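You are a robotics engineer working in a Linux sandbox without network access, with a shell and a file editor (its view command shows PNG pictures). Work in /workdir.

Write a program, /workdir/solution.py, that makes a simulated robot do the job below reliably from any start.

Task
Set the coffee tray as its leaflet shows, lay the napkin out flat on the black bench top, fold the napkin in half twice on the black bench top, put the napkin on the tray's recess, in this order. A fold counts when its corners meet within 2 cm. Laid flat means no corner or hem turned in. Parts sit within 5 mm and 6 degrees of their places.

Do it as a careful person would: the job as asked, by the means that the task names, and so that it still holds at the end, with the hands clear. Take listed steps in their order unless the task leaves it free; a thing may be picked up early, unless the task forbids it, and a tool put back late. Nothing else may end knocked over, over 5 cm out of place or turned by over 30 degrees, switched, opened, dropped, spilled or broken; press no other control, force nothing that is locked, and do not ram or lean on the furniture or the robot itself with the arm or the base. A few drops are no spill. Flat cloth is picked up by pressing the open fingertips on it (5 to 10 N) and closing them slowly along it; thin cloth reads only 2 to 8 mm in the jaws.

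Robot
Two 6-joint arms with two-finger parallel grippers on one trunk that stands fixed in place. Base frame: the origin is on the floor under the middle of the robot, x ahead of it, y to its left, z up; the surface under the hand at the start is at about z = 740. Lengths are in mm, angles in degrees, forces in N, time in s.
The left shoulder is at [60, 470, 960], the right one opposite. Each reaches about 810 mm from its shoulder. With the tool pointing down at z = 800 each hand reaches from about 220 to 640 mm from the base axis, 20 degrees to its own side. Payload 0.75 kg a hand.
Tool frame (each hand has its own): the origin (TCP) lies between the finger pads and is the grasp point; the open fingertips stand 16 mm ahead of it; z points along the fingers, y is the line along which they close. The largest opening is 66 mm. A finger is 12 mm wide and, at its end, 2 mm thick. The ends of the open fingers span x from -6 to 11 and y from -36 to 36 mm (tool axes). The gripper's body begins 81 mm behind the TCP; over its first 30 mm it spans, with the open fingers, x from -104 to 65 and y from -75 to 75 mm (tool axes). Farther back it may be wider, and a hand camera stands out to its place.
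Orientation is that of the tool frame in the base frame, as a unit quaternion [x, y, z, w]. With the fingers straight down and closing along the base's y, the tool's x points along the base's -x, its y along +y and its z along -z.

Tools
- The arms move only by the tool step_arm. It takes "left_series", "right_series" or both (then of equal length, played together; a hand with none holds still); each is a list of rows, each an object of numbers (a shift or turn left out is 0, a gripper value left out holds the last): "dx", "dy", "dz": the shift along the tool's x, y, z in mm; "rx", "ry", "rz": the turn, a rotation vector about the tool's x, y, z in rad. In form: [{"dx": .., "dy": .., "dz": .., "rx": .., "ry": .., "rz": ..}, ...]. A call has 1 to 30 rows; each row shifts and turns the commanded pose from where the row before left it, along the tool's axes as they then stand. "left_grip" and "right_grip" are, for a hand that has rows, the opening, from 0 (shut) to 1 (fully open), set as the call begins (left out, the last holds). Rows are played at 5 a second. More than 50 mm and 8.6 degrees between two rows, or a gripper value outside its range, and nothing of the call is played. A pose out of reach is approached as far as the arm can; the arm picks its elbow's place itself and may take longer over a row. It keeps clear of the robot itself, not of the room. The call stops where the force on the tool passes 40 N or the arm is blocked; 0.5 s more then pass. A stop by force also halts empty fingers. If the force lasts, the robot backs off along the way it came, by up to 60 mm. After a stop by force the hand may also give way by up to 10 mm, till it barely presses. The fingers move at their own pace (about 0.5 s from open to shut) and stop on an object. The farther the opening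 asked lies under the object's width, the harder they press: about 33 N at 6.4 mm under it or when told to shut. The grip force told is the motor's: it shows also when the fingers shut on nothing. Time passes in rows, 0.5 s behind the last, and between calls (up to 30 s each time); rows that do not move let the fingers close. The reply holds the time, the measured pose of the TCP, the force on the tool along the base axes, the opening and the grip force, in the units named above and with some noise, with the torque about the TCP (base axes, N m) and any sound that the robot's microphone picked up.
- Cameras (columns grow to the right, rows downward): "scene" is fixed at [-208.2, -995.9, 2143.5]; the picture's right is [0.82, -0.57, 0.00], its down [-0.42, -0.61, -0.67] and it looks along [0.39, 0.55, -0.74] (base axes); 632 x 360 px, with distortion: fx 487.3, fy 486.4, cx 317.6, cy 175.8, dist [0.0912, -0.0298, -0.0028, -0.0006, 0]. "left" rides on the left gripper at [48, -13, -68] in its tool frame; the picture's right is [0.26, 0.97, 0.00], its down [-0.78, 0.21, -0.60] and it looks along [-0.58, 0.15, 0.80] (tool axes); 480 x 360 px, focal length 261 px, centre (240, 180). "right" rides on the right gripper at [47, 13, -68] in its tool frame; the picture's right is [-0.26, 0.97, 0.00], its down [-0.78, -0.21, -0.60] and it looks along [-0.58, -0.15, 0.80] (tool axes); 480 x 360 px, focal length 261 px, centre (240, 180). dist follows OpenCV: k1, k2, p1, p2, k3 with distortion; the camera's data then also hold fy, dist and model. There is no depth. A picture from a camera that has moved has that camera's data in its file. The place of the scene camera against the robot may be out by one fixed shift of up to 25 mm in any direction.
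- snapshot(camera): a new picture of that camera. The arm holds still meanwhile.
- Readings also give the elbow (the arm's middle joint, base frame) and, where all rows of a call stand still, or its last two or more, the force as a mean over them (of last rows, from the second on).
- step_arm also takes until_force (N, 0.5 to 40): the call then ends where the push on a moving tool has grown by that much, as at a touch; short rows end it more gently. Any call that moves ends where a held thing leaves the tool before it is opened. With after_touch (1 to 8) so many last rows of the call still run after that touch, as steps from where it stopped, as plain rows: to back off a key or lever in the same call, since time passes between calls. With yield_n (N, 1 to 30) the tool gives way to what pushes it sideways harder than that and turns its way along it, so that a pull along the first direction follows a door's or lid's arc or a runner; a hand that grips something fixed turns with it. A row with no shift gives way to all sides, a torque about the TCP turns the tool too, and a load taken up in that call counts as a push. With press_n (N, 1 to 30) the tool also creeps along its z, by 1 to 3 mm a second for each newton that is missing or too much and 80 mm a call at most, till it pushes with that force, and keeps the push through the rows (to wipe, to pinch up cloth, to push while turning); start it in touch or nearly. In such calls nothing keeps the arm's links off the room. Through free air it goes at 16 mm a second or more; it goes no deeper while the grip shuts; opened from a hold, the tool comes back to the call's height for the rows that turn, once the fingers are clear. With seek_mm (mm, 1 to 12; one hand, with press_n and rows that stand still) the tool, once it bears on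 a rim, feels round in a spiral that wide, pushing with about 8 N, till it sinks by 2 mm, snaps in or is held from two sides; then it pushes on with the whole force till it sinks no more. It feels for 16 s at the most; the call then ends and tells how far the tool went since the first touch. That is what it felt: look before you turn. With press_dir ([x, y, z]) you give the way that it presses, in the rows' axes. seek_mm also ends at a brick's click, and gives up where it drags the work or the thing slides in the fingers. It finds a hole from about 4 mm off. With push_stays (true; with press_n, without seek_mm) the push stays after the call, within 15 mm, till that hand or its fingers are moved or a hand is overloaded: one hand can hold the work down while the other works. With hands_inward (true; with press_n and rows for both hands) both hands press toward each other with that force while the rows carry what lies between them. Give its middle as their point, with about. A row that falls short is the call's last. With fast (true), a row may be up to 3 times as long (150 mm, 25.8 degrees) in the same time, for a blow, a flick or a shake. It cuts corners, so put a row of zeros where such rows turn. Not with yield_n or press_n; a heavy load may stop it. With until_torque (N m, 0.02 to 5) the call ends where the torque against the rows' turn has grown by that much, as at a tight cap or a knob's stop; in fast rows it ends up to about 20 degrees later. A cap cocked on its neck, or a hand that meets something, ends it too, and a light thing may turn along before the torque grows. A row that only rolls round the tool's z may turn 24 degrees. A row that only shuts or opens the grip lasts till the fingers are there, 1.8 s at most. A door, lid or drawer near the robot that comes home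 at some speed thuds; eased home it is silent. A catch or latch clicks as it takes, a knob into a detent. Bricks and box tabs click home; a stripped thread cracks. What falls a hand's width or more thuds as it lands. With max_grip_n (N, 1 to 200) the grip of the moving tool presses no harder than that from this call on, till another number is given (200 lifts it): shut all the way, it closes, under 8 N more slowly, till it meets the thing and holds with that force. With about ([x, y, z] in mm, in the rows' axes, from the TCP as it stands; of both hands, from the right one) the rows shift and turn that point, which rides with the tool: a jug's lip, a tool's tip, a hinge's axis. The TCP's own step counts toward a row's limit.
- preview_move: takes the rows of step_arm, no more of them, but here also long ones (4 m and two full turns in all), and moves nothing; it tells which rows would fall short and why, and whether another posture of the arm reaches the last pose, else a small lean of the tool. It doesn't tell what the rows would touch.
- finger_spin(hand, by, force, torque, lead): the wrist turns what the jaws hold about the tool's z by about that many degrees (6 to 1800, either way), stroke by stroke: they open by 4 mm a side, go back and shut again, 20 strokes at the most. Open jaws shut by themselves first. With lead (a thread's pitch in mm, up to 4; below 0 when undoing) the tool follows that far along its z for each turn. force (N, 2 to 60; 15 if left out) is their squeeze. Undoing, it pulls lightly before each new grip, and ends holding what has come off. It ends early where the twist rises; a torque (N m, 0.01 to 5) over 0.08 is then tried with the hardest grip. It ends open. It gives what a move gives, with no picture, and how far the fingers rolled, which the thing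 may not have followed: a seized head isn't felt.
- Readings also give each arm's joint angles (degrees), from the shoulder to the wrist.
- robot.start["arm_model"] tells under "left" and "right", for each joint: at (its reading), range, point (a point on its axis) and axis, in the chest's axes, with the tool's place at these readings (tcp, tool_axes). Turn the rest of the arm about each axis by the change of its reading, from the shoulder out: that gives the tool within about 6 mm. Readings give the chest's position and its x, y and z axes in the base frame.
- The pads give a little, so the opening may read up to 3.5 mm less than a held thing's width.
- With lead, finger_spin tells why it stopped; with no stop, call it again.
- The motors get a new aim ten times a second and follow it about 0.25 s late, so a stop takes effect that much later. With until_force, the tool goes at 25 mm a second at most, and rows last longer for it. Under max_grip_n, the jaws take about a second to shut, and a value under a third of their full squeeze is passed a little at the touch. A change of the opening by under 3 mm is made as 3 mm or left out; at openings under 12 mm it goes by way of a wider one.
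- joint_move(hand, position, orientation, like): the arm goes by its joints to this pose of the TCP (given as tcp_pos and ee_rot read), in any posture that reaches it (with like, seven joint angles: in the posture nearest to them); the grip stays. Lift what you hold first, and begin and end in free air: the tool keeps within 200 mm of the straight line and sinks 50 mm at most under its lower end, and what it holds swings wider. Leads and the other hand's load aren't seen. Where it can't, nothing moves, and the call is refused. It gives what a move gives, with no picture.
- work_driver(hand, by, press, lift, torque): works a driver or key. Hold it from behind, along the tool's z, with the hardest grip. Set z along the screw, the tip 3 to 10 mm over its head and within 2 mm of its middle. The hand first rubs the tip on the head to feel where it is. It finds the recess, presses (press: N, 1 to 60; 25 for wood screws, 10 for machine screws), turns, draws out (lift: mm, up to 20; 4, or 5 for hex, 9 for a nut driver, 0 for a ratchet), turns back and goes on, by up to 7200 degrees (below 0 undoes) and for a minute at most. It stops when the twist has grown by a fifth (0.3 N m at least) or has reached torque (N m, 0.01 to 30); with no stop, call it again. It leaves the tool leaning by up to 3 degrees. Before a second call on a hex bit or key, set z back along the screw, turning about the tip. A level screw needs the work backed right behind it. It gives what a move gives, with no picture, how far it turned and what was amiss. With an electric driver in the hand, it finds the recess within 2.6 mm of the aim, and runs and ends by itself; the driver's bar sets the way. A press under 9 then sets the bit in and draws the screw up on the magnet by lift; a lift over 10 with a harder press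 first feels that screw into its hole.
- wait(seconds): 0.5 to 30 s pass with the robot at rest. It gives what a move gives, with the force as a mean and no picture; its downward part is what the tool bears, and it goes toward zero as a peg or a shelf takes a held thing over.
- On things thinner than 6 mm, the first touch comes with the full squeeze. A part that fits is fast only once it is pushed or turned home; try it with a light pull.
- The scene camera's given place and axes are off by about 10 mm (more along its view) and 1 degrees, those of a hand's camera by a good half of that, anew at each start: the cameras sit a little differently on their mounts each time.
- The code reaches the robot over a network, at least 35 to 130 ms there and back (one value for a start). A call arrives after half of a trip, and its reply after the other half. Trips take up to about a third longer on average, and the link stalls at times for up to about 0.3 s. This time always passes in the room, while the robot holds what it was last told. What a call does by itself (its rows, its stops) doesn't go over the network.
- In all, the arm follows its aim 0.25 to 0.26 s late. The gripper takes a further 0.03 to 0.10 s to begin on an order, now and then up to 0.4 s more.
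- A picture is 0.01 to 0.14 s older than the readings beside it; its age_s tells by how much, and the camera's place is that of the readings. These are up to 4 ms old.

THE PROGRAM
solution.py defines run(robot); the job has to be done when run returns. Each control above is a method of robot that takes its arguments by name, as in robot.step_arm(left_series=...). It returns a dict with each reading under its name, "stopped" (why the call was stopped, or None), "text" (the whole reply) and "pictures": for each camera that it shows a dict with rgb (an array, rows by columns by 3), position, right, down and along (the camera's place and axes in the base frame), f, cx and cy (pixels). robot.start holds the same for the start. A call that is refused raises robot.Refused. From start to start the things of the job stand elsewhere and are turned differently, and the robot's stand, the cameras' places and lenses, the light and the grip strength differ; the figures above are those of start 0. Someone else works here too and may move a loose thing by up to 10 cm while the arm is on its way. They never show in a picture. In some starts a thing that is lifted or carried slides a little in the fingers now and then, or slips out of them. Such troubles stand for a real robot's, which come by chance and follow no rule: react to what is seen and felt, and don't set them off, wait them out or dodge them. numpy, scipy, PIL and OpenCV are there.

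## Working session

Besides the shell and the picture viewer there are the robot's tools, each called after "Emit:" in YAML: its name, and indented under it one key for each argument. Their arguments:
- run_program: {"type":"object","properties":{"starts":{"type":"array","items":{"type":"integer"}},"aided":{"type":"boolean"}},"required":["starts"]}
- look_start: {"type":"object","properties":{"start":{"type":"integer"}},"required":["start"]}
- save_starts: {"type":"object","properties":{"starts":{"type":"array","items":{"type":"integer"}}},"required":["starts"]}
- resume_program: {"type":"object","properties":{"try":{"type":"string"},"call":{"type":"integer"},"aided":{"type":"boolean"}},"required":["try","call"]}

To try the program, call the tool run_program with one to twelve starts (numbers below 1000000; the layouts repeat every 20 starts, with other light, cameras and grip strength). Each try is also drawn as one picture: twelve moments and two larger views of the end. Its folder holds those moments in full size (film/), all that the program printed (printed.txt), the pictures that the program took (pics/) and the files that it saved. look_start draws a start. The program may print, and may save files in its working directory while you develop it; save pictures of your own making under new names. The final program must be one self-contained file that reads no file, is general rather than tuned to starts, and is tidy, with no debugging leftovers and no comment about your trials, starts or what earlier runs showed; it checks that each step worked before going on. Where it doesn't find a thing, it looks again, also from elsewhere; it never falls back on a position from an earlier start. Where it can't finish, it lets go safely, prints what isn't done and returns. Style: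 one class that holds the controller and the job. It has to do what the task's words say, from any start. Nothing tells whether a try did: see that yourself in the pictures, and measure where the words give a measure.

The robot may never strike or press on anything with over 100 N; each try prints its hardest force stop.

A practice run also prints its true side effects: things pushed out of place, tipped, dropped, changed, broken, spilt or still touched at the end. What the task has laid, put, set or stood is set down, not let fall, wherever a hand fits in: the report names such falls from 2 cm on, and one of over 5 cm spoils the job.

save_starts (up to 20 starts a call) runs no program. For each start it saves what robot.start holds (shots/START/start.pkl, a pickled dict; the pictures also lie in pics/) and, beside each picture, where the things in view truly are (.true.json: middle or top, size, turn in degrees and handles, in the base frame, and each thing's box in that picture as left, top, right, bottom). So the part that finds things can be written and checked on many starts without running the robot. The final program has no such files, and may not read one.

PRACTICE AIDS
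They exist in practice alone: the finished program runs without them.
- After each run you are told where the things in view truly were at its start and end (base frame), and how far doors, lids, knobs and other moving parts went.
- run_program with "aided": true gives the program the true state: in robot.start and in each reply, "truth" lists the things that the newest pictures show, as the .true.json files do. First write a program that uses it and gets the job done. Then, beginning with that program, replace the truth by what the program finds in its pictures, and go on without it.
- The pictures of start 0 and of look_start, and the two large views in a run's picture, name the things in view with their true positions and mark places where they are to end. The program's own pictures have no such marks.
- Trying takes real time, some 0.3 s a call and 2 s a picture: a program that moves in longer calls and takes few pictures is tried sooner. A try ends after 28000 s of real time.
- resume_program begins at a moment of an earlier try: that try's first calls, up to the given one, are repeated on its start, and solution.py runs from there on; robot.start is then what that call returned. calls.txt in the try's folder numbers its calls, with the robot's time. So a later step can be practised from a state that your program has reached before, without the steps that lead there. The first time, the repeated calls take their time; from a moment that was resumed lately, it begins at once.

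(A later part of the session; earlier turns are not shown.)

```bash
cd /workdir; cat src/65_spread.py
```

```text
    # ---------------------------------------------------------------- taking hold of the napkin

    @staticmethod
    def corner_flaw(corner):
        """How unlike a true, flat corner of the napkin a corner of its outline is."""
        return min(abs(corner.angle - 89) + 3 * corner.blunt + 0.4 * max(0, 90 - min(corner.runs)), 70)

    @staticmethod
    def hold_point(corner, deeper=0.0):
        """Where both fingers land on the cloth at a corner."""
        return corner.tip + (np.clip(28 / np.tan(np.radians(corner.angle / 2)), 28, 36) + deeper) * corner.inward

    def within_reach(self, hand, corner, askew=90.0):
        pose = self.pinch_pose(hand, self.hold_point(corner), bearing(corner.inward))
        return pose is not None and abs(wrap(pose[0] - bearing(corner.inward), 180)) <= askew

    def corner_near(self, outline, spot):
        return min(self.napkin_corners(outline), key=lambda c: length(c.tip - spot) + self.corner_flaw(c), default=None)

    def take_corner(self, hand, place, wider=0):
        """Looks at a place from near by, and pinches the napkin at the corner that lies there."""
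        for attempt in range(3):
            outline = self.outline_near(hand, place, 270 + 30 * attempt)
            corners = [c for c in self.napkin_corners(outline) if length(c.tip - place) < 45] if outline else []
            corners = [c for c in corners if self.within_reach(hand, c)]
            if corners:
                corner = min(corners, key=lambda c: length(c.tip - place) + 0.3 * self.corner_flaw(c))
                place = corner.tip
                self.log("corner", hand, (corner.tip - self.on_bench(0, 0))[:2].round(), round(corner.angle), corner.runs, round(self.corner_flaw(corner))) #DEV
                if self.pinch(hand, self.hold_point(corner, wider), bearing(corner.inward), 36 + wider, 8 + attempt):
                    return True
                self.let_go(hand)
                wider += 4
        return False

    def take_two_corners(self, outline, toward):
        """Pinches the near right corner with the right hand, and with the left the corner that lies that way from it."""
        first = self.corner_near(outline, self.on_bench(0, 20))
        second = self.corner_near(outline, first.tip + NAPKIN * direction(toward))
        if not 150 < length(second.tip - first.tip) < NAPKIN + 25:
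            return False
        self.use("right")
        return self.take_corner("right", first.tip) and self.take_corner("left", second.tip)

    def home(self):
        """The place on the bench (u, v) where the right hand best holds the napkin's near right corner."""
        v = np.clip(95 - self.on_bench(0, 0)[1], 30, 85)
        return min(45, v - 4), v

    def lift_napkin(self, outline, folded=False):
        """Hangs the napkin up high from the left hand: by its cleanest corner, its loose one if folded, or else its middle.

        The hold lies a little off the diagonal, which will make the upper half the larger when it is laid down across.
        """
        corners, frame = sorted(self.napkin_corners(outline), key=self.corner_flaw), self.frame_of(outline)
        holds = [(frame.tips[2] - 34 * frame.outward[2], bearing(-frame.outward[2]))] * folded
        holds += [(self.hold_point(c) + min(14, c.runs[1] / 4) * c.sides[1], bearing(c.inward)) for c in corners]
        holds = [hold for hold in holds if self.pinch_pose("left", *hold)][:2] + [(outline.middle, -45.0)]
        top = self.on_bench(100, np.clip(155 - self.on_bench(0, 0)[1], 45, 150), 680)
        for point, inward in holds:
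            self.log("kite", (point - self.on_bench(0, 0))[:2].round()); self.tell("from", point) #DEV
            if self.pinch("left", point, inward, 36, 8):
                self.carry({"left": [(point + 70 * UP, inward), (at_height(0.5 * (point + top), BENCH_Z + 400), inward),
                                     (top, -100.0)]}, step=32, rest=3)
                if self.holds_cloth("left"):
                    return True
            self.let_go("left")
        return False

    def lowest_corner(self):
        """Where the napkin's lowest corner hangs under the left hand, as the right hand sees it from two sides; or None."""
        top, slabs, offsets = self.tip("left"), [], []
        for aside in (22, -22):
            axes = tool_axes(bearing(top - self.shoulder("right")) + aside, 48)
            self.swing_to("right", self.aim("right", top - 300 * UP, 310, axes), axes, gap=OPENING, rest=3)
            view = self.snap("right")
            across = np.cross(UP, unit(at_height(top - view.eye, 0)))
            grid = top - np.arange(80.0, 460.0)[:, None, None] * UP + np.arange(-150.0, 150.0)[:, None] * across
            red, green, blue = np.moveaxis(self.from_above(view, view.rgb * view.free[..., None], grid) + 8, -1, 0)
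            cloth = ndimage.binary_opening((np.log(red / green) > 0.2) & (np.log(red / blue) > 0.3), iterations=1)
            labels = ndimage.label(cloth)[0]
            sizes = np.bincount(labels[:60].ravel(), minlength=2)[1:]
            rows, columns = np.nonzero(labels == 1 + sizes.argmax())
            self.draw_air(view, grid, rows, columns) #DEV
            if sizes.max() < 400:
                return None
            low = rows > rows.max() - 22
            ray = unit(grid[rows.max() - 16, int(columns[low].mean())] - view.eye)
            slabs.append(np.eye(3) - np.outer(ray, ray))
            offsets.append(slabs[-1] @ view.eye)
        point = np.linalg.solve(sum(slabs), sum(offsets))
        self.log("lowest", (point - top).round(), round(length(slabs[0] @ point - offsets[0]), 1)); self.tell("low", point) #DEV
        return point if length((point - top)[:2]) < 120 and length(slabs[0] @ point - offsets[0]) < 12 else None

    def level_hold(self, point):
        """A nearly level orientation in which the right hand reaches a point in the air, and its heading; or None."""
        outward = bearing(point - self.shoulder("right"))
        for tilt, aside in itertools.product((90, 82, 74), (32, 24, 16, 0)):
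            axes = tool_axes(outward + aside, tilt)
            if all(self.reaches("right", point + off, axes, 4) for off in (0, -55 * UP, -55 * UP - 50 * axes[:, 2])):
                return axes, outward + aside
        return None

    def catch_corner(self):
        """Takes the hanging napkin's lowest corner with the right hand, whose open jaws rise round it."""
        for aside in (40, -80, 40, 0):
            point, top = self.lowest_corner(), self.tip("left")
            inward = self.heading["left"] - self.twist["left"]
            hold = point is not None and self.level_hold(point)
            if hold:
                (axes, self.heading["right"]), self.twist["right"] = hold, 0.0
                at = point - 5 * axes[:, 2]
                self.swing_to("right", at - 55 * UP - 50 * axes[:, 2], axes)
                self.line_to("right", at - 45 * UP, axes)
                self.line_to("right", at, axes, step=14, rest=2)
                self.settle("right", at, axes, within=(4.0, 3.0, 5.0), tries=1)
                self.set_gap("right", 0)
                self.log("caught", self.gap["right"], (self.pose("right")[0] - at).round(1), round(length(self.tip("left") - at)), self.joints("right").round()); self.tell("caught", at) #DEV
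                self.caught = self.holds_cloth("right")
                if self.caught:
                    return True
                self.line_to("right", at - 55 * UP - 50 * axes[:, 2], axes, gap=OPENING)
            if point is not None and not hold:
                top, aside = top + 25 * unit(at_height(self.shoulder("right") - top, 0)) - max(point[2] - BENCH_Z - 330, 0) * UP, 0
            self.carry({"left": [(top, inward + aside)]}, rest=3)
        return False

    def take_outermost(self, outline, way):
        """Pinches with the left hand the corner that stands out farthest along a bearing."""
        anchor = at_height(self.tip("right"), BENCH_Z)
        corners = [c for c in self.napkin_corners(outline) if length(c.tip - anchor) > 165 and self.within_reach("left", c)]
        corners.sort(key=lambda c: 0.7 * self.corner_flaw(c) - c.tip @ direction(way) + max(length(c.tip - anchor) - 295, 0))
        self.draw("holds", outline, corners, marks=[c.tip for c in corners[:1]]) #DEV
        return bool(corners) and self.take_corner("left", corners[0].tip)

    # ---------------------------------------------------------------- laying the napkin flat

    def hoist(self, spacing, stroke, inward):
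        """Lifts the napkin with both hands, and leads the right hand through a stroke with the left one beside it.

        A row of the stroke holds u, v, the height and the bearing of the left hand.  `inward` gives, for the right and
        the left hand, the angle from that bearing at which the cloth leaves it.
        """
        left, right = self.tip("left"), self.tip("right")
        line = stroke[0][3] + wrap(bearing(left - right) - stroke[0][3]) * (length((left - right)[:2]) > 130)
        first = np.r_[(right - self.on_bench(0, 0))[:2], stroke[0][2], line]
        ways = {"right": [], "left": []}
        for u, v, z, line in [*np.linspace(first, stroke[0], 2 + int(abs(line - stroke[0][3]) / 25)), *stroke[1:]]:
            position, axes = self.leaning("right", self.on_bench(u, v, z), line + inward[0] + self.twist["right"])
            ways["right"].append((position + axes @ TIP, line + inward[0]))
            ways["left"].append((position + axes @ TIP + spacing * direction(line), line + inward[1]))
        self.carry(ways, rest=1)
        return all(map(self.holds_cloth, SIDE))

    def farthest(self, way):
        """How far from its home the right hand can carry the hanging napkin along a bearing."""
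        for run in range(330, 0, -10):
            tip = self.on_bench(*self.home(), 300) + run * direction(way)
            if length(tip - self.shoulder("right")) < 792:
                return run

    def stretch(self, side):
        """Hangs the napkin between the hands and draws them apart until it is taut; gives their distance then, or None."""
        (u, v), line = self.home(), 64.0
        spans, pulls = [length(self.tip("left") - self.tip("right")) - 22], []
        self.hoist(spans[0], [(u + 30, v + 10, 330, line)], (-30.0 * side, -150.0 * side))
        while all(map(self.holds_cloth, SIDE)):
            self.slide("left", 12 * direction(line), step=6, rest=1)
            pulls.append(-direction(line) @ self.reply["left_ft_force"])
            spans.append(length(self.tip("left") - self.tip("right")))
            self.log("pull", round(spans[-1]), round(pulls[-1], 1), round(direction(line) @ self.reply["right_ft_force"], 1), *self.gap.values()) #DEV
            if spans[-1] > 336 or len(pulls) > 1 and (spans[-1] - spans[-2] < 7 or pulls[-1] > np.median(pulls[:-1]) + 2):
                self.tell("taut", self.tip("right")) #DEV
                return spans[-1] - 4
        return None

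    def lay_down(self, side, span):
        """Lays the napkin down toward the robot (side 1) or the tray (side -1); gives the bearing of the line between the hands.

        The right hand holds the near right corner, and the left one a place `span` from it.
        """
        (u, v), splay = self.home(), np.interp(span, (280, 350), (45.0, 17.0))
        drop = np.interp(span, (120, 256, 340), (350, 295, 230))
        if side > 0:
            v = np.clip(330 - span * direction(45 + splay)[1], 25, v)
            first, last = np.array([[u + min(self.farthest(0), drop + 15), v, 45 + splay], [u, v, 45 + splay]])
            low = max(drop - first[0] + u, 6.0)
            ending = [(0.1, 12), (0, 6)] if low < 40 else [(0, low), (0, 25)]
        else:
            far = min(v + self.farthest(90), 290)
            near = np.clip(far - drop - 15, -50, v)
            line = max(np.interp(span, (310, 350), (25.0, 35.0)), np.degrees(np.arcsin(np.clip((80 - near) / span, 0, 1))))
            first, last = np.array([[u - 10, far, line + np.clip(0.3 * (drop + 15 - far + near), 0, 25)], [60, near, line]])
            ending = [(0.12, 55), (0, 50)]
        self.log("LAY", "toward" if side > 0 else "sideways", round(span), *self.gap.values()) #DEV
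        stroke = [(0.8, drop + 30), (1, drop + 8), (1, drop), (1, drop - 5), (0.83, drop - 55), *ending]
        self.hoist(span, [np.insert(last + share * (first - last), 2, z) for share, z in stroke], (-side * splay, side * (splay - 180)))
        if ending[-1][1] > 15:
            onward = 20 * direction(last[2] + 90 * side)
            self.carry({"left": [(at_height(self.tip("left"), BENCH_Z + 8) + onward, self.heading["left"] - self.twist["left"])]})
        self.tell("laid", self.on_bench(0, 0)) #DEV
        return last[2]

    def open_out(self):
        """From the hold on one corner, lays the napkin down folded across, takes a neighbouring corner and lays it out."""
        span = self.stretch(-1)
        for again in (False, True):
            if span and (span > 315 or not again):
                line = self.lay_down(-1, span)
                self.put_down(["left"])
                span = self.take_outermost(self.survey_napkin(), line + np.interp(span, (280, 350), (125, 90))) and self.stretch(1)
        if span:
            self.lay_down(1, span)

    def faults(self, outline):
        """For each corner from the near right one anticlockwise, and the hem after it: above 1 where it is not flat."""
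        tips, corners = self.frame_of(outline).tips, []
        hems = length(np.roll(tips, -1, 0) - tips)
        local = outline.points[:, None] - tips
        along = unit(np.roll(tips, -1, 0) - tips)
        inside, share = np.cross(along, local)[..., 2], np.sum(along * local, -1) / hems
        sags = np.where((inside < 70) & (share > 0.25) & (share < 0.75), inside, 0).max(0)
        for tip in tips:
            corner = self.corner_near(outline, tip)
            corners.append(max(abs(corner.angle - 89) / 18, corner.blunt / 9) if corner and length(corner.tip - tip) < 15 else 2.5)
        self.log("faults %.2f" % outline.share, np.round(corners, 1), hems.round(), sags.round(), length(tips[:2] - tips[2:]).round()) #DEV
        return np.array([corners, np.maximum((NAPKIN - hems) / 19, sags / 10)])

    def untuck(self, frame, k):
        """Lifts a corner from well inside, so that what is turned under it drops, and trails it inward."""
        outward, inward = frame.outward[k], bearing(-frame.outward[k])
        flap = max((frame.corners[k] - frame.tips[k]) @ outward, 0)
        depth = max(flap + 32, 62)
        point, hang = frame.corners[k] - (flap + depth) * outward, depth + max(flap, 20)
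        self.log("UNTUCK", k, round(flap)); self.tell("tucked", self.on_bench(0, 0)) #DEV
        if self.pinch("left", point, inward, 38, 7):
            self.carry({"left": [(point + (z * hang + 6) * UP - run * hang * outward, inward)
                                 for run, z in ((0, 0.9), (0, 0.88), (0.2, 0.55), (0.7, 0))]}, step=16, rest=1)
            self.tell("trailed", self.on_bench(0, 0)) #DEV
        self.put_down(["left"])

    def smooth_out(self, outline):
        """Draws the napkin's corners outward one by one; gives its outline, and whether it lies flat."""
        worked, least, lifted = np.zeros(4), np.inf, None
        while True:
            corners, hems = faults = self.faults(outline)
            least = np.minimum(least, faults)
            edges = self.to_tray(outline.points, self.bench)[:, :2].min(0) - BENCH_FREE[0]
            if least.max() < 1 and faults.max() < 1.3 and outline.share > 0.945 and edges[0] > -12 and edges[1] > -3:
                return outline, True
            if lifted is None and (least[1].max() > max(4.3 - 0.6 * worked.sum(), 1.2) or worked.sum() > 6):
                return outline, False
            frame = self.frame_of(outline)
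            short = np.sqrt(2) * NAPKIN - length(frame.tips - np.roll(frame.tips, 2, 0))
            need = np.minimum(corners, 2.5) + 0.5 * (hems + np.roll(hems, 1)) + short / 18
            k = int(np.argmax(need - 1.2 * worked)) if lifted is None else lifted
            if lifted is None and worked[k] == 1 and worked.sum() > 1:
                self.untuck(frame, k)
                lifted = k
            else:
                stroke = np.clip(0.8 * short[k] + 8, 26, 45 if lifted is None else 90)
                ends = self.to_tray(frame.tips + (stroke - 6) * frame.outward, self.bench)[:, :2] - BENCH_FREE[0]
                cramped = (ends[:, 0] < -8) | (ends[:, 1] < 2) | (ends[:, 1] > 380)
                for j in sorted((k + np.array([0, 2, 1, 3])) % 4, key=lambda j: cramped[j]):
                    if self.drag(frame.tips[j] - 16 * frame.outward[j], stroke * frame.outward[j], 30.0):
                        break
                self.log("DRAG", k, j, need.round(1), cramped * 1, round(stroke)) #DEV
                worked[j] += 1
                lifted = None
            outline = self.survey_napkin()

    def lay_flat(self, folded):
        """Works the napkin until it lies flat, and gives its outline."""
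        for cycle in range(12):
            self.put_down()
            outline = self.survey_napkin()
            self.mark("c%d" % self.robot.n) #DEV
            if outline.share > 0.72:
                outline, flat = self.smooth_out(outline)
                if flat:
                    return outline
            if self.lift_napkin(outline, folded and cycle == 0) and self.catch_corner():
                self.open_out()
        raise self.Trouble("the napkin could not be laid flat")
```

```bash
cd /workdir; cat src/70_fold.py; cat src/50_napkin.py
```

```text
    # ---------------------------------------------------------------- folding

    def middle_line(self, outline):
        """The places at which the right and the left hand pinch the line midway between the near and the far hem."""
        frame = self.frame_of(outline)
        deep, across = frame.axes @ (outline.points - frame.middle).T
        hems = [np.polyfit(across[on], deep[on], 1) for side in (-1, 1) for on in [(side * deep > 90) & (np.abs(across) < 120)]]
        middle = np.mean(hems, 0)
        ends = across[np.abs(deep - np.polyval(middle, across)) < 15]
        return np.array([frame.middle + [np.polyval(middle, end), end] @ frame.axes for end in (ends.min() + 30, ends.max() - 30)])

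    def present(self, outline, hold_of, goal):
        """Shifts and turns the flat napkin until the right hand reaches its hold; gives the outline then, or None.

        `hold_of` gives an outline's hold and the pleat's bearing there, and `goal` is where the napkin's middle then lies.
        """
        for attempt in range(5):
            point, inward = hold_of(outline)
            pose = self.pinch_pose("right", point, inward)
            if pose and abs(wrap(pose[0] - inward, 180)) < 7 + 3 * attempt and outline.share > 0.93:
                return outline
            shift, veer = goal - outline.middle, wrap(self.bench[2] - 3 - bearing(self.frame_of(outline).axes[0]))
            self.log("present", shift.round(), round(veer), "%.2f" % outline.share) #DEV
            if outline.share < 0.93 or not self.shift_napkin(outline, shift, veer):
                return None
            outline = self.survey_napkin()
        return None

    def fold_by_middle(self, outline):
        """Folds the napkin in half: lifted by its middle line, its halves hang side by side and are laid down together."""
        def hold_of(outline):
            right, left = self.middle_line(outline)
            return right, bearing(left - right)

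        outline = self.present(outline, hold_of, self.on_bench(152, 168))
        if not outline:
            return False
        holds = dict(zip(("right", "left"), self.middle_line(outline)))
        line, spacing = bearing(holds["left"] - holds["right"]), length(holds["left"] - holds["right"]) + 3
        self.use("right")
        self.log("MIDLINE", (np.array(list(holds.values())) - self.on_bench(0, 0))[:, :2].round().tolist()); self.mark("mid%d" % self.robot.n) #DEV
        if not (all(self.press_on(hand, point, line, self.fold_gap, 8, either_way=False) for hand, point in holds.items()) and self.gather(SIDE)):
            self.ease_off([hand for hand in SIDE if self.tip(hand)[2] < BENCH_Z + 20], self.fold_gap)
            return False
        self.tell("held", self.on_bench(0, 0)) #DEV
        stroke = ((255, 165), (215, 124), (65, 15), (40, 8))
        ways = {hand: [(point + 110 * UP, line), (point + 170 * UP, line),
                       *[(self.on_bench(u, 50 + spacing * (hand == "left"), z), 90) for u, z in stroke]] for hand, point in holds.items()}
        self.carry({hand: way[:3] for hand, way in ways.items()}, rest=2)
        self.tell("hang", self.on_bench(0, 0)); self.log("tips", *[(self.tip(h) - self.on_bench(0, 0)).round() for h in holds], *self.gap.values()) #DEV
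        self.carry({hand: way[3:] for hand, way in ways.items()}, rest=2)
        self.tell("down", self.on_bench(0, 0)); self.log("tips", *[(self.tip(h) - self.on_bench(0, 0)).round() for h in holds], *self.gap.values()) #DEV
        held = all(map(self.holds_cloth, SIDE))
        for hand in SIDE:
            self.let_go(hand)
        return held

    def lower_corners(self):
        """The left and right corner that lie on the bench under the held half, as the left hand sees them; or None."""
        held, corners = self.tip("left"), []
        for heading, lean, outward in ((-110, 8, 135), (-58, -27, 225)):
            self.pivot("left", spin(lean * direction(-15)) @ tool_axes(heading))
            self.heading["left"] = heading
            outline = self.napkin_outline([self.napkin_view(self.snap("left"))], reach_over=15.0)
            if outline is None:
                return None
            ahead = np.where(outline.points[:, 0] < held[0] - 50, outline.points @ direction(outward), -np.inf)
            index = int(ahead.argmax())
            self.draw("laid", outline, marks=[outline.points[index]]) #DEV
            if not outline.sighted[(index + np.arange(-8, 9)) % len(ahead)].all():
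                return None
            corners.append(outline.points[index] + 2 * direction(outward))
        self.tell("view", self.on_bench(0, 0)); self.log("lower", (np.array(corners) - self.on_bench(0, 0))[:, :2].round().tolist(), round(length(corners[0] - corners[1]))) #DEV
        return corners

    def fold_by_corners(self, outline, spacing=250.0):
        """Folds the napkin in half: held by its near corners, it is laid down half way and turned back over itself."""
        def hold_of(outline):
            frame = self.frame_of(outline)
            return frame.tips[0] - 28 * frame.outward[0], bearing(-frame.outward[0])

        outline = self.present(outline, hold_of, self.on_bench(150, 165))
        if not (outline and self.take_two_corners(outline, 90)):
            return False
        for attempt, splay in enumerate((45.0, 25.0, 60.0)):
            stroke = ((50, 200), (0, 305), (0, 300), (0, 295), (50, 240), (165, 125))
            if not self.hoist(spacing, [(u, self.home()[1], z, 90.0) for u, z in stroke], (-splay, splay - 180)):
                return False
            corners = self.lower_corners()
            if corners and abs(length(corners[0] - corners[1]) - NAPKIN) < 18 + 5 * attempt:
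                break
        else:
            corners = None
        self.mark("view%d" % self.robot.n) #DEV
        if corners is None:
            self.lay_down(1, spacing)
            return False
        middle, line = np.mean(corners, 0), bearing(corners[0] - corners[1])
        for stroke, step in ((((125, 115), (100, 92), (75, 70)), 26.0), (((60, 58), (45, 45), (32, 20), (27, 7)), 14.0)):
            self.carry({hand: [(middle + back * direction(line - 90) - side * spacing / 2 * direction(line) + z * UP,
                                line - 90 + 45 * side) for back, z in stroke] for hand, side in SIDE.items()}, step, rest=2)
        self.tell("down", self.on_bench(0, 0)) #DEV
        held = all(map(self.holds_cloth, SIDE))
        self.ease_off(SIDE)
        return held

    def folded_to(self, outline, size):
        """Whether an outline is a clean rectangle of this size."""
        frame = self.frame_of(outline)
        missing = length(frame.corners - frame.tips)
        self.log("SHAPE", frame.size.round(), missing.round(), "fill %.3f" % (outline.share * NAPKIN ** 2 / frame.size.prod()), "turn", round(bearing(frame.axes[0])), "true", self.corner_gaps()) #DEV
        return bool(np.all(np.abs(frame.size - size) < 14) and missing.max() < 22)

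    def fold_again(self, outline, hems):
        """Folds the strip in half by its middle line; its hems lie on the far side (1) or the near one (-1)."""
        frame = self.frame_of(outline)
        point, way = frame.middle + [10 * hems, 3] @ frame.axes, bearing(frame.axes[0])
        if not self.pinch("left", point, way, 65, 7):
            return False
        self.tell("mid", self.on_bench(0, 0)) #DEV
        stroke = ((330, 190), (250, 124), (80, 15), (50, 8))
        self.carry({"left": [(point + 120 * UP, way), (point + 190 * UP, way), (self.on_bench(120, *stroke[0]), 0)]}, rest=2)
        self.tell("hang", self.on_bench(0, 0)); self.log("hang gap", self.gap["left"]) #DEV
        self.carry({"left": [(self.on_bench(120, v, z), 0) for v, z in stroke[1:]]}, rest=2)
        held = self.holds_cloth("left")
        self.let_go("left")
        return held

    def fold_twice(self, outline):
        """Folds the flat napkin twice; gives its outline then, or None where a fold has gone amiss."""
        by_middle = self.pinch_pose("right", self.on_bench(152, 50), 90) is not None
        if not (self.fold_by_middle(outline) if by_middle else self.fold_by_corners(outline)):
            return None
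        self.put_down()
        self.mark("f1_%d" % self.robot.n) #DEV
        outline = self.folded_outline("left", self.on_bench(105, 170), 350)
        if not (self.folded_to(outline, (NAPKIN / 2, NAPKIN)) and self.fold_again(outline, 1 if by_middle else -1)):
            return None
        self.mark("f2_%d" % self.robot.n) #DEV
        outline = self.folded_outline("left", self.on_bench(125, 120), 270)
        return outline if self.folded_to(outline, NAPKIN / 2) else None

    # ---------------------------------------------------------------- the napkin's way to the tray

    def lift_to_recess(self, hand, outline):
        """Takes the folded napkin by the crease that faces the tray, and draws it over the rim into the recess."""
        frame = self.frame_of(outline)
        back, crease, left = frame.axes[1], bearing(frame.axes[0]), direction(90 + self.estimate[TRAY_POSE][2])
        point = frame.middle - (frame.size[1] / 2 - 20) * back
        goal = self.on_tray([RECESS_U, -36.0, RECESS_Z])
        if not self.pinch(hand, point, crease, 40, 10):
            self.let_go(hand)
            return
        way = bearing(left) - 90
        self.tell("picked", self.on_bench(0, 0)) #DEV
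        self.carry({hand: [(point + 30 * UP - 10 * back, crease), (point + 50 * UP - 35 * back, crease),
                           (goal + 70 * left + 42 * UP, way)]}, rest=1)
        self.carry({hand: [(goal + 15 * left + 20 * UP, way), (goal + 10 * UP, way)]}, step=14, rest=2)
        self.tell("brought", self.on_bench(0, 0)) #DEV
        self.ease_off([hand], 40, RECESS_Z + 2)

    def put_in_recess(self, outline):
        """Brings the folded napkin to the middle of the recess; tells whether it lies there, still folded."""
        middle = self.on_tray([RECESS_U, 0.0, RECESS_Z])
        hand = "left" if length((middle - self.shoulder("left"))[:2]) < 670 else "right"
        for attempt in range(5):
            self.use(hand)
            off = self.to_tray(outline.middle)[:2] - [RECESS_U, 0.0]
            self.log("OFF", off.round()) #DEV
            if length(off) < 14 + 2 * attempt:
                return True
            if off[1] > TRAY_HALF[1] - 30:
                self.lift_to_recess(hand, outline)
            else:
                self.shift_napkin(outline, at_height(middle - outline.middle, 0), 0.0, hand, RECESS_Z)
            outline = self.folded_outline(hand, middle, 280)
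            if not self.folded_to(outline, NAPKIN / 2):
                return False
        return False

    def do_napkin(self):
        """Lays the napkin flat, folds it and puts it on the tray, beginning anew where a step goes amiss."""
        for attempt in range(5):
            self.done = [step for step in self.done if step in PARTS]
            outline = self.lay_flat(attempt > 0)
            self.done.append("flat")
            self.mark("flat%d" % self.robot.n) #DEV
            outline = self.fold_twice(outline)
            if outline:
                self.done.append("folded")
                if self.put_in_recess(outline):
                    self.done.append("placed")
                    return
        raise self.Trouble("the napkin's folds did not come out")

    # ---------------------------------------------------------------- the whole job

    def leave(self):
        """Sets down whatever the hands still hold, and takes them clear."""
        for hand in SIDE:
            if 15 < self.gap[hand] < OPENING - 4 and self.reply[hand + "_gripper_force"] > 5:
                self.line_to(hand, at_height(self.pose(hand)[0], BENCH_Z + 15), step=6, until_force=12)
                self.release(hand, OPENING)
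        if self.estimate[TRAY_POSE].any():
            self.put_down()
        self.park("left")

    def work(self):
        """Does the job, and prints how it stands."""
        try:
            self.locate_tray()
            for hand in SIDE:
                self.calibrate_arm(hand)
                self.park(hand)
            self.set_tray()
            self.do_napkin()
        except (self.Trouble, self.robot.Refused) as trouble:
            print("Stopped:", trouble)
        self.leave()
        steps = {**{name: "setting the " + name for name in PARTS}, "flat": "laying the napkin flat",
                 "folded": "folding the napkin", "placed": "putting the napkin on the recess"}
        undone = [words for step, words in steps.items() if step not in self.done]
        print("Not done: %s." % ", ".join(undone) if undone else "The tray is set, and the folded napkin lies on its recess.")

    # ---------------------------------------------------------------- seeing the napkin

    def on_bench(self, u, v, height=0.0):
        """A point over the bench, counted from the near right corner of its free part."""
        return self.on_tray([BENCH_FREE[0, 0] + u, BENCH_FREE[0, 1] + v, BENCH_Z + height], self.bench)

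    def napkin_view(self, view):
        """Takes the other hand and all that stands on the tray out of a picture's mask."""
        view.free = self.tray_free(view)
        other = OTHER[view.camera]
        position, axes = self.pose(other)
        for piece in self.finger_pieces(self.gap[other]) + [box_corners(*box) for box in BODY_BOXES]:
            self.blank(view, view.free, position + piece @ axes.T)
        return view

    def orange(self, view):
        """How much more orange than the bench each pixel of a picture is; against the tray's oak it takes more."""
        red, green, blue = np.moveaxis(view.rgb + 8, -1, 0)
        beside = view.free.copy()
        self.blank(view, beside, self.on_tray(box_corners([*-TRAY_HALF, BENCH_Z], [*TRAY_HALF, RIM_Z])))
        tint = np.log(red / blue)
        grey = np.clip(np.percentile(np.append(tint[beside > 0], 0.0), 15) + 0.05, -0.2, 0.15)
        return np.where(beside > 0, 0.55 * (tint - grey), np.log(red / green) - 0.4 * grey - 0.3).astype(np.float32)

    def napkin_outline(self, views, reach_over=90.0, floor=BENCH_Z):
        """The napkin's outline, running anticlockwise; which of it is in sight; its middle; the share of it that shows."""
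        grid = self.on_tray(self.level_grid(BENCH_FREE[0] - [40, reach_over], BENCH_FREE[1] + [0, 40], floor + 2, 1.0), self.bench)
        orange = np.full(grid.shape[:2], np.inf)
        self.mosaic = np.zeros(grid.shape) #DEV
        for view in views:
            seen, tint = self.from_above(view, view.free, grid) > 0.99, self.from_above(view, self.orange(view), grid)
            self.mosaic = np.where((seen & (tint < orange + 0.1))[..., None], self.from_above(view, view.rgb, grid), self.mosaic) #DEV
            orange = np.where(seen, np.minimum(orange, tint), orange)
        seen = np.isfinite(orange)
        cloth = ndimage.binary_opening(seen & (orange > 0.22), iterations=1)
        contours = cv2.findContours(cloth.astype(np.uint8), cv2.RETR_EXTERNAL, cv2.CHAIN_APPROX_NONE)[0]
        contour = max(contours, key=cv2.contourArea, default=None)
        self.picture = np.dstack([cloth, seen, np.clip(np.where(seen, orange, 0), 0, 1)]) * 255.0, grid #DEV
        if contour is None or cv2.contourArea(contour) < 300:
            return None
        columns, rows = contour[:, 0].T
        points = ndimage.gaussian_filter1d(grid[rows, columns], 1.5, axis=0, mode="wrap")
        sighted = ndimage.binary_erosion(seen, iterations=3)[rows, columns]
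        run = np.r_[0.0, np.cumsum(length(np.roll(points, -1, 0) - points))]
        even = np.arange(0, run[-1], 1.0)
        points = np.stack([np.interp(even, run[:-1], column) for column in points.T], 1)
        sighted = np.interp(even, run[:-1], sighted) > 0.99
        slices = np.cross(points, np.roll(points, -1, 0))[:, 2] / 2
        middle = at_height(slices @ (points + np.roll(points, -1, 0)) / (3 * slices.sum()), floor)
        order = slice(None, None, 1 if slices.sum() > 0 else -1)
        return Record(points=at_height_all(points[order], floor), sighted=sighted[order], middle=middle,
                      share=abs(slices.sum()) / NAPKIN ** 2)

    @staticmethod
    def napkin_corners(outline, reach=45):
        """The outline's corners, each with its tip, angle, inward direction and the straight runs beside it."""
        points, count = outline.points, len(outline.points)
        before, after = (unit(np.roll(points, k, 0) - points) for k in (20, -20))
        bend = np.degrees(np.arctan2(np.cross(after, before)[:, 2], np.sum(before * after, 1))) % 360
        corners = []
        for index in np.flatnonzero((bend == ndimage.minimum_filter1d(bend, 31, mode="wrap")) & (bend < 140)):
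            if not outline.sighted[(index + np.arange(-25, 26)) % count].all():
                continue
            sides, runs = [], []
            for way in (1, -1):
                side = points[(index + way * np.arange(5, min(300, count // 2))) % count]
                near = side[:reach - 5]
                along = np.linalg.svd(near - near.mean(0), full_matrices=False)[2][0]
                along *= np.sign(along @ (near[-1] - near[0]))
                astray = length(np.cross(side - near.mean(0), along)) > 4.0 + 0.07 * np.arange(len(side))
                sides.append((near.mean(0), along))
                runs.append(5 + int(astray.argmax() if astray.any() else len(side)))
            (a, along_a), (b, along_b) = sides
            angle = np.degrees(np.arccos(np.clip(along_a @ along_b, -1, 1)))
            meet = a + along_a * np.cross(b - a, along_b)[2] / max(np.cross(along_a, along_b)[2], 0.1)
            tip = meet if length(meet - points[index]) < 6 else points[index]
            corners.append(Record(tip=at_height(tip, BENCH_Z), angle=angle, inward=unit(along_a + along_b), runs=runs,
                                  sides=(along_a, along_b), blunt=length(meet - points[index]), index=index))
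        return corners

    @staticmethod
    def frame_of(outline):
        """The least rectangle around an outline.

        It has a middle, axes (away from the robot, and to the left), sizes along these, and corners from the near right
        one anticlockwise; `tips` are the outline's outermost points toward those corners.
        """
        axes = direction(wrap(cv2.minAreaRect(outline.points[:, :2].astype(np.float32))[2], 90) + np.array([0.0, 90.0]))
        local, signs = (outline.points - outline.middle) @ axes.T, np.array([[-1, -1], [1, -1], [1, 1], [-1, 1]])
        middle, size = outline.middle + 0.5 * (local.min(0) + local.max(0)) @ axes, np.ptp(local, axis=0)
        return Record(middle=middle, axes=axes, size=size, corners=middle + 0.5 * signs * size @ axes,
                      tips=outline.points[(local @ signs.T).argmax(0)], outward=unit(signs @ axes))

    def survey_napkin(self):
        """The napkin's outline, seen from high above by the left hand."""
        middle, ways = (self.on_bench(215, 190), (-50, 25)) if self.gap["right"] > 20 else (self.on_bench(270, 240), (-20, 40))
        ways = sorted(ways, key=lambda way: abs(wrap(way - self.heading.get("left", 0))))
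        for shift, reach_over in (([0, 0, 0], 90.0), ([-60, -90, 0], 240.0), ([30, 90, 0], 240.0)):
            views = [self.napkin_view(self.look_down("left", middle + shift, 470, way)) for way in ways]
            outline = self.napkin_outline(views, reach_over)
            self.draw("survey", outline, self.napkin_corners(outline) if outline else []); self.tell("survey %.2f" % (outline.share if outline else 0), self.on_bench(0, 0)) #DEV
            if outline and outline.share > 0.06:
                return outline
        raise self.Trouble("the napkin is not to be seen")

    def outline_near(self, hand, place, distance=270.0):
        """The part of the napkin's outline that a hand sees from near a place."""
        target = place - 20 * unit(at_height(place - self.shoulder(hand), 0))
        outline = self.napkin_outline([self.napkin_view(self.look_down(hand, target, distance))])
        self.draw("near" + hand[0], outline, self.napkin_corners(outline) if outline else [], [place]); self.tell("near", self.on_bench(0, 0)) #DEV
        return outline

    def folded_outline(self, hand, place, distance):
        """The whole outline of the folded napkin, from two close pictures or, if it lies elsewhere, from more."""
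        self.use(hand)
        for _ in range(3):
            outward = bearing(place - self.shoulder(hand))
            views = [self.napkin_view(self.look_down(hand, place, distance, outward + aside)) for aside in (-35, 35)]
            outline = self.napkin_outline(views, 240.0, place[2])
            self.draw("folded", outline); self.tell("folded", self.on_bench(0, 0)) #DEV
            if outline and outline.sighted.mean() > 0.93 and length(outline.middle - place) < 70:
                return outline
            place, distance = (outline.middle if outline else place), distance + 50
        self.use("left")
        return self.survey_napkin()
```

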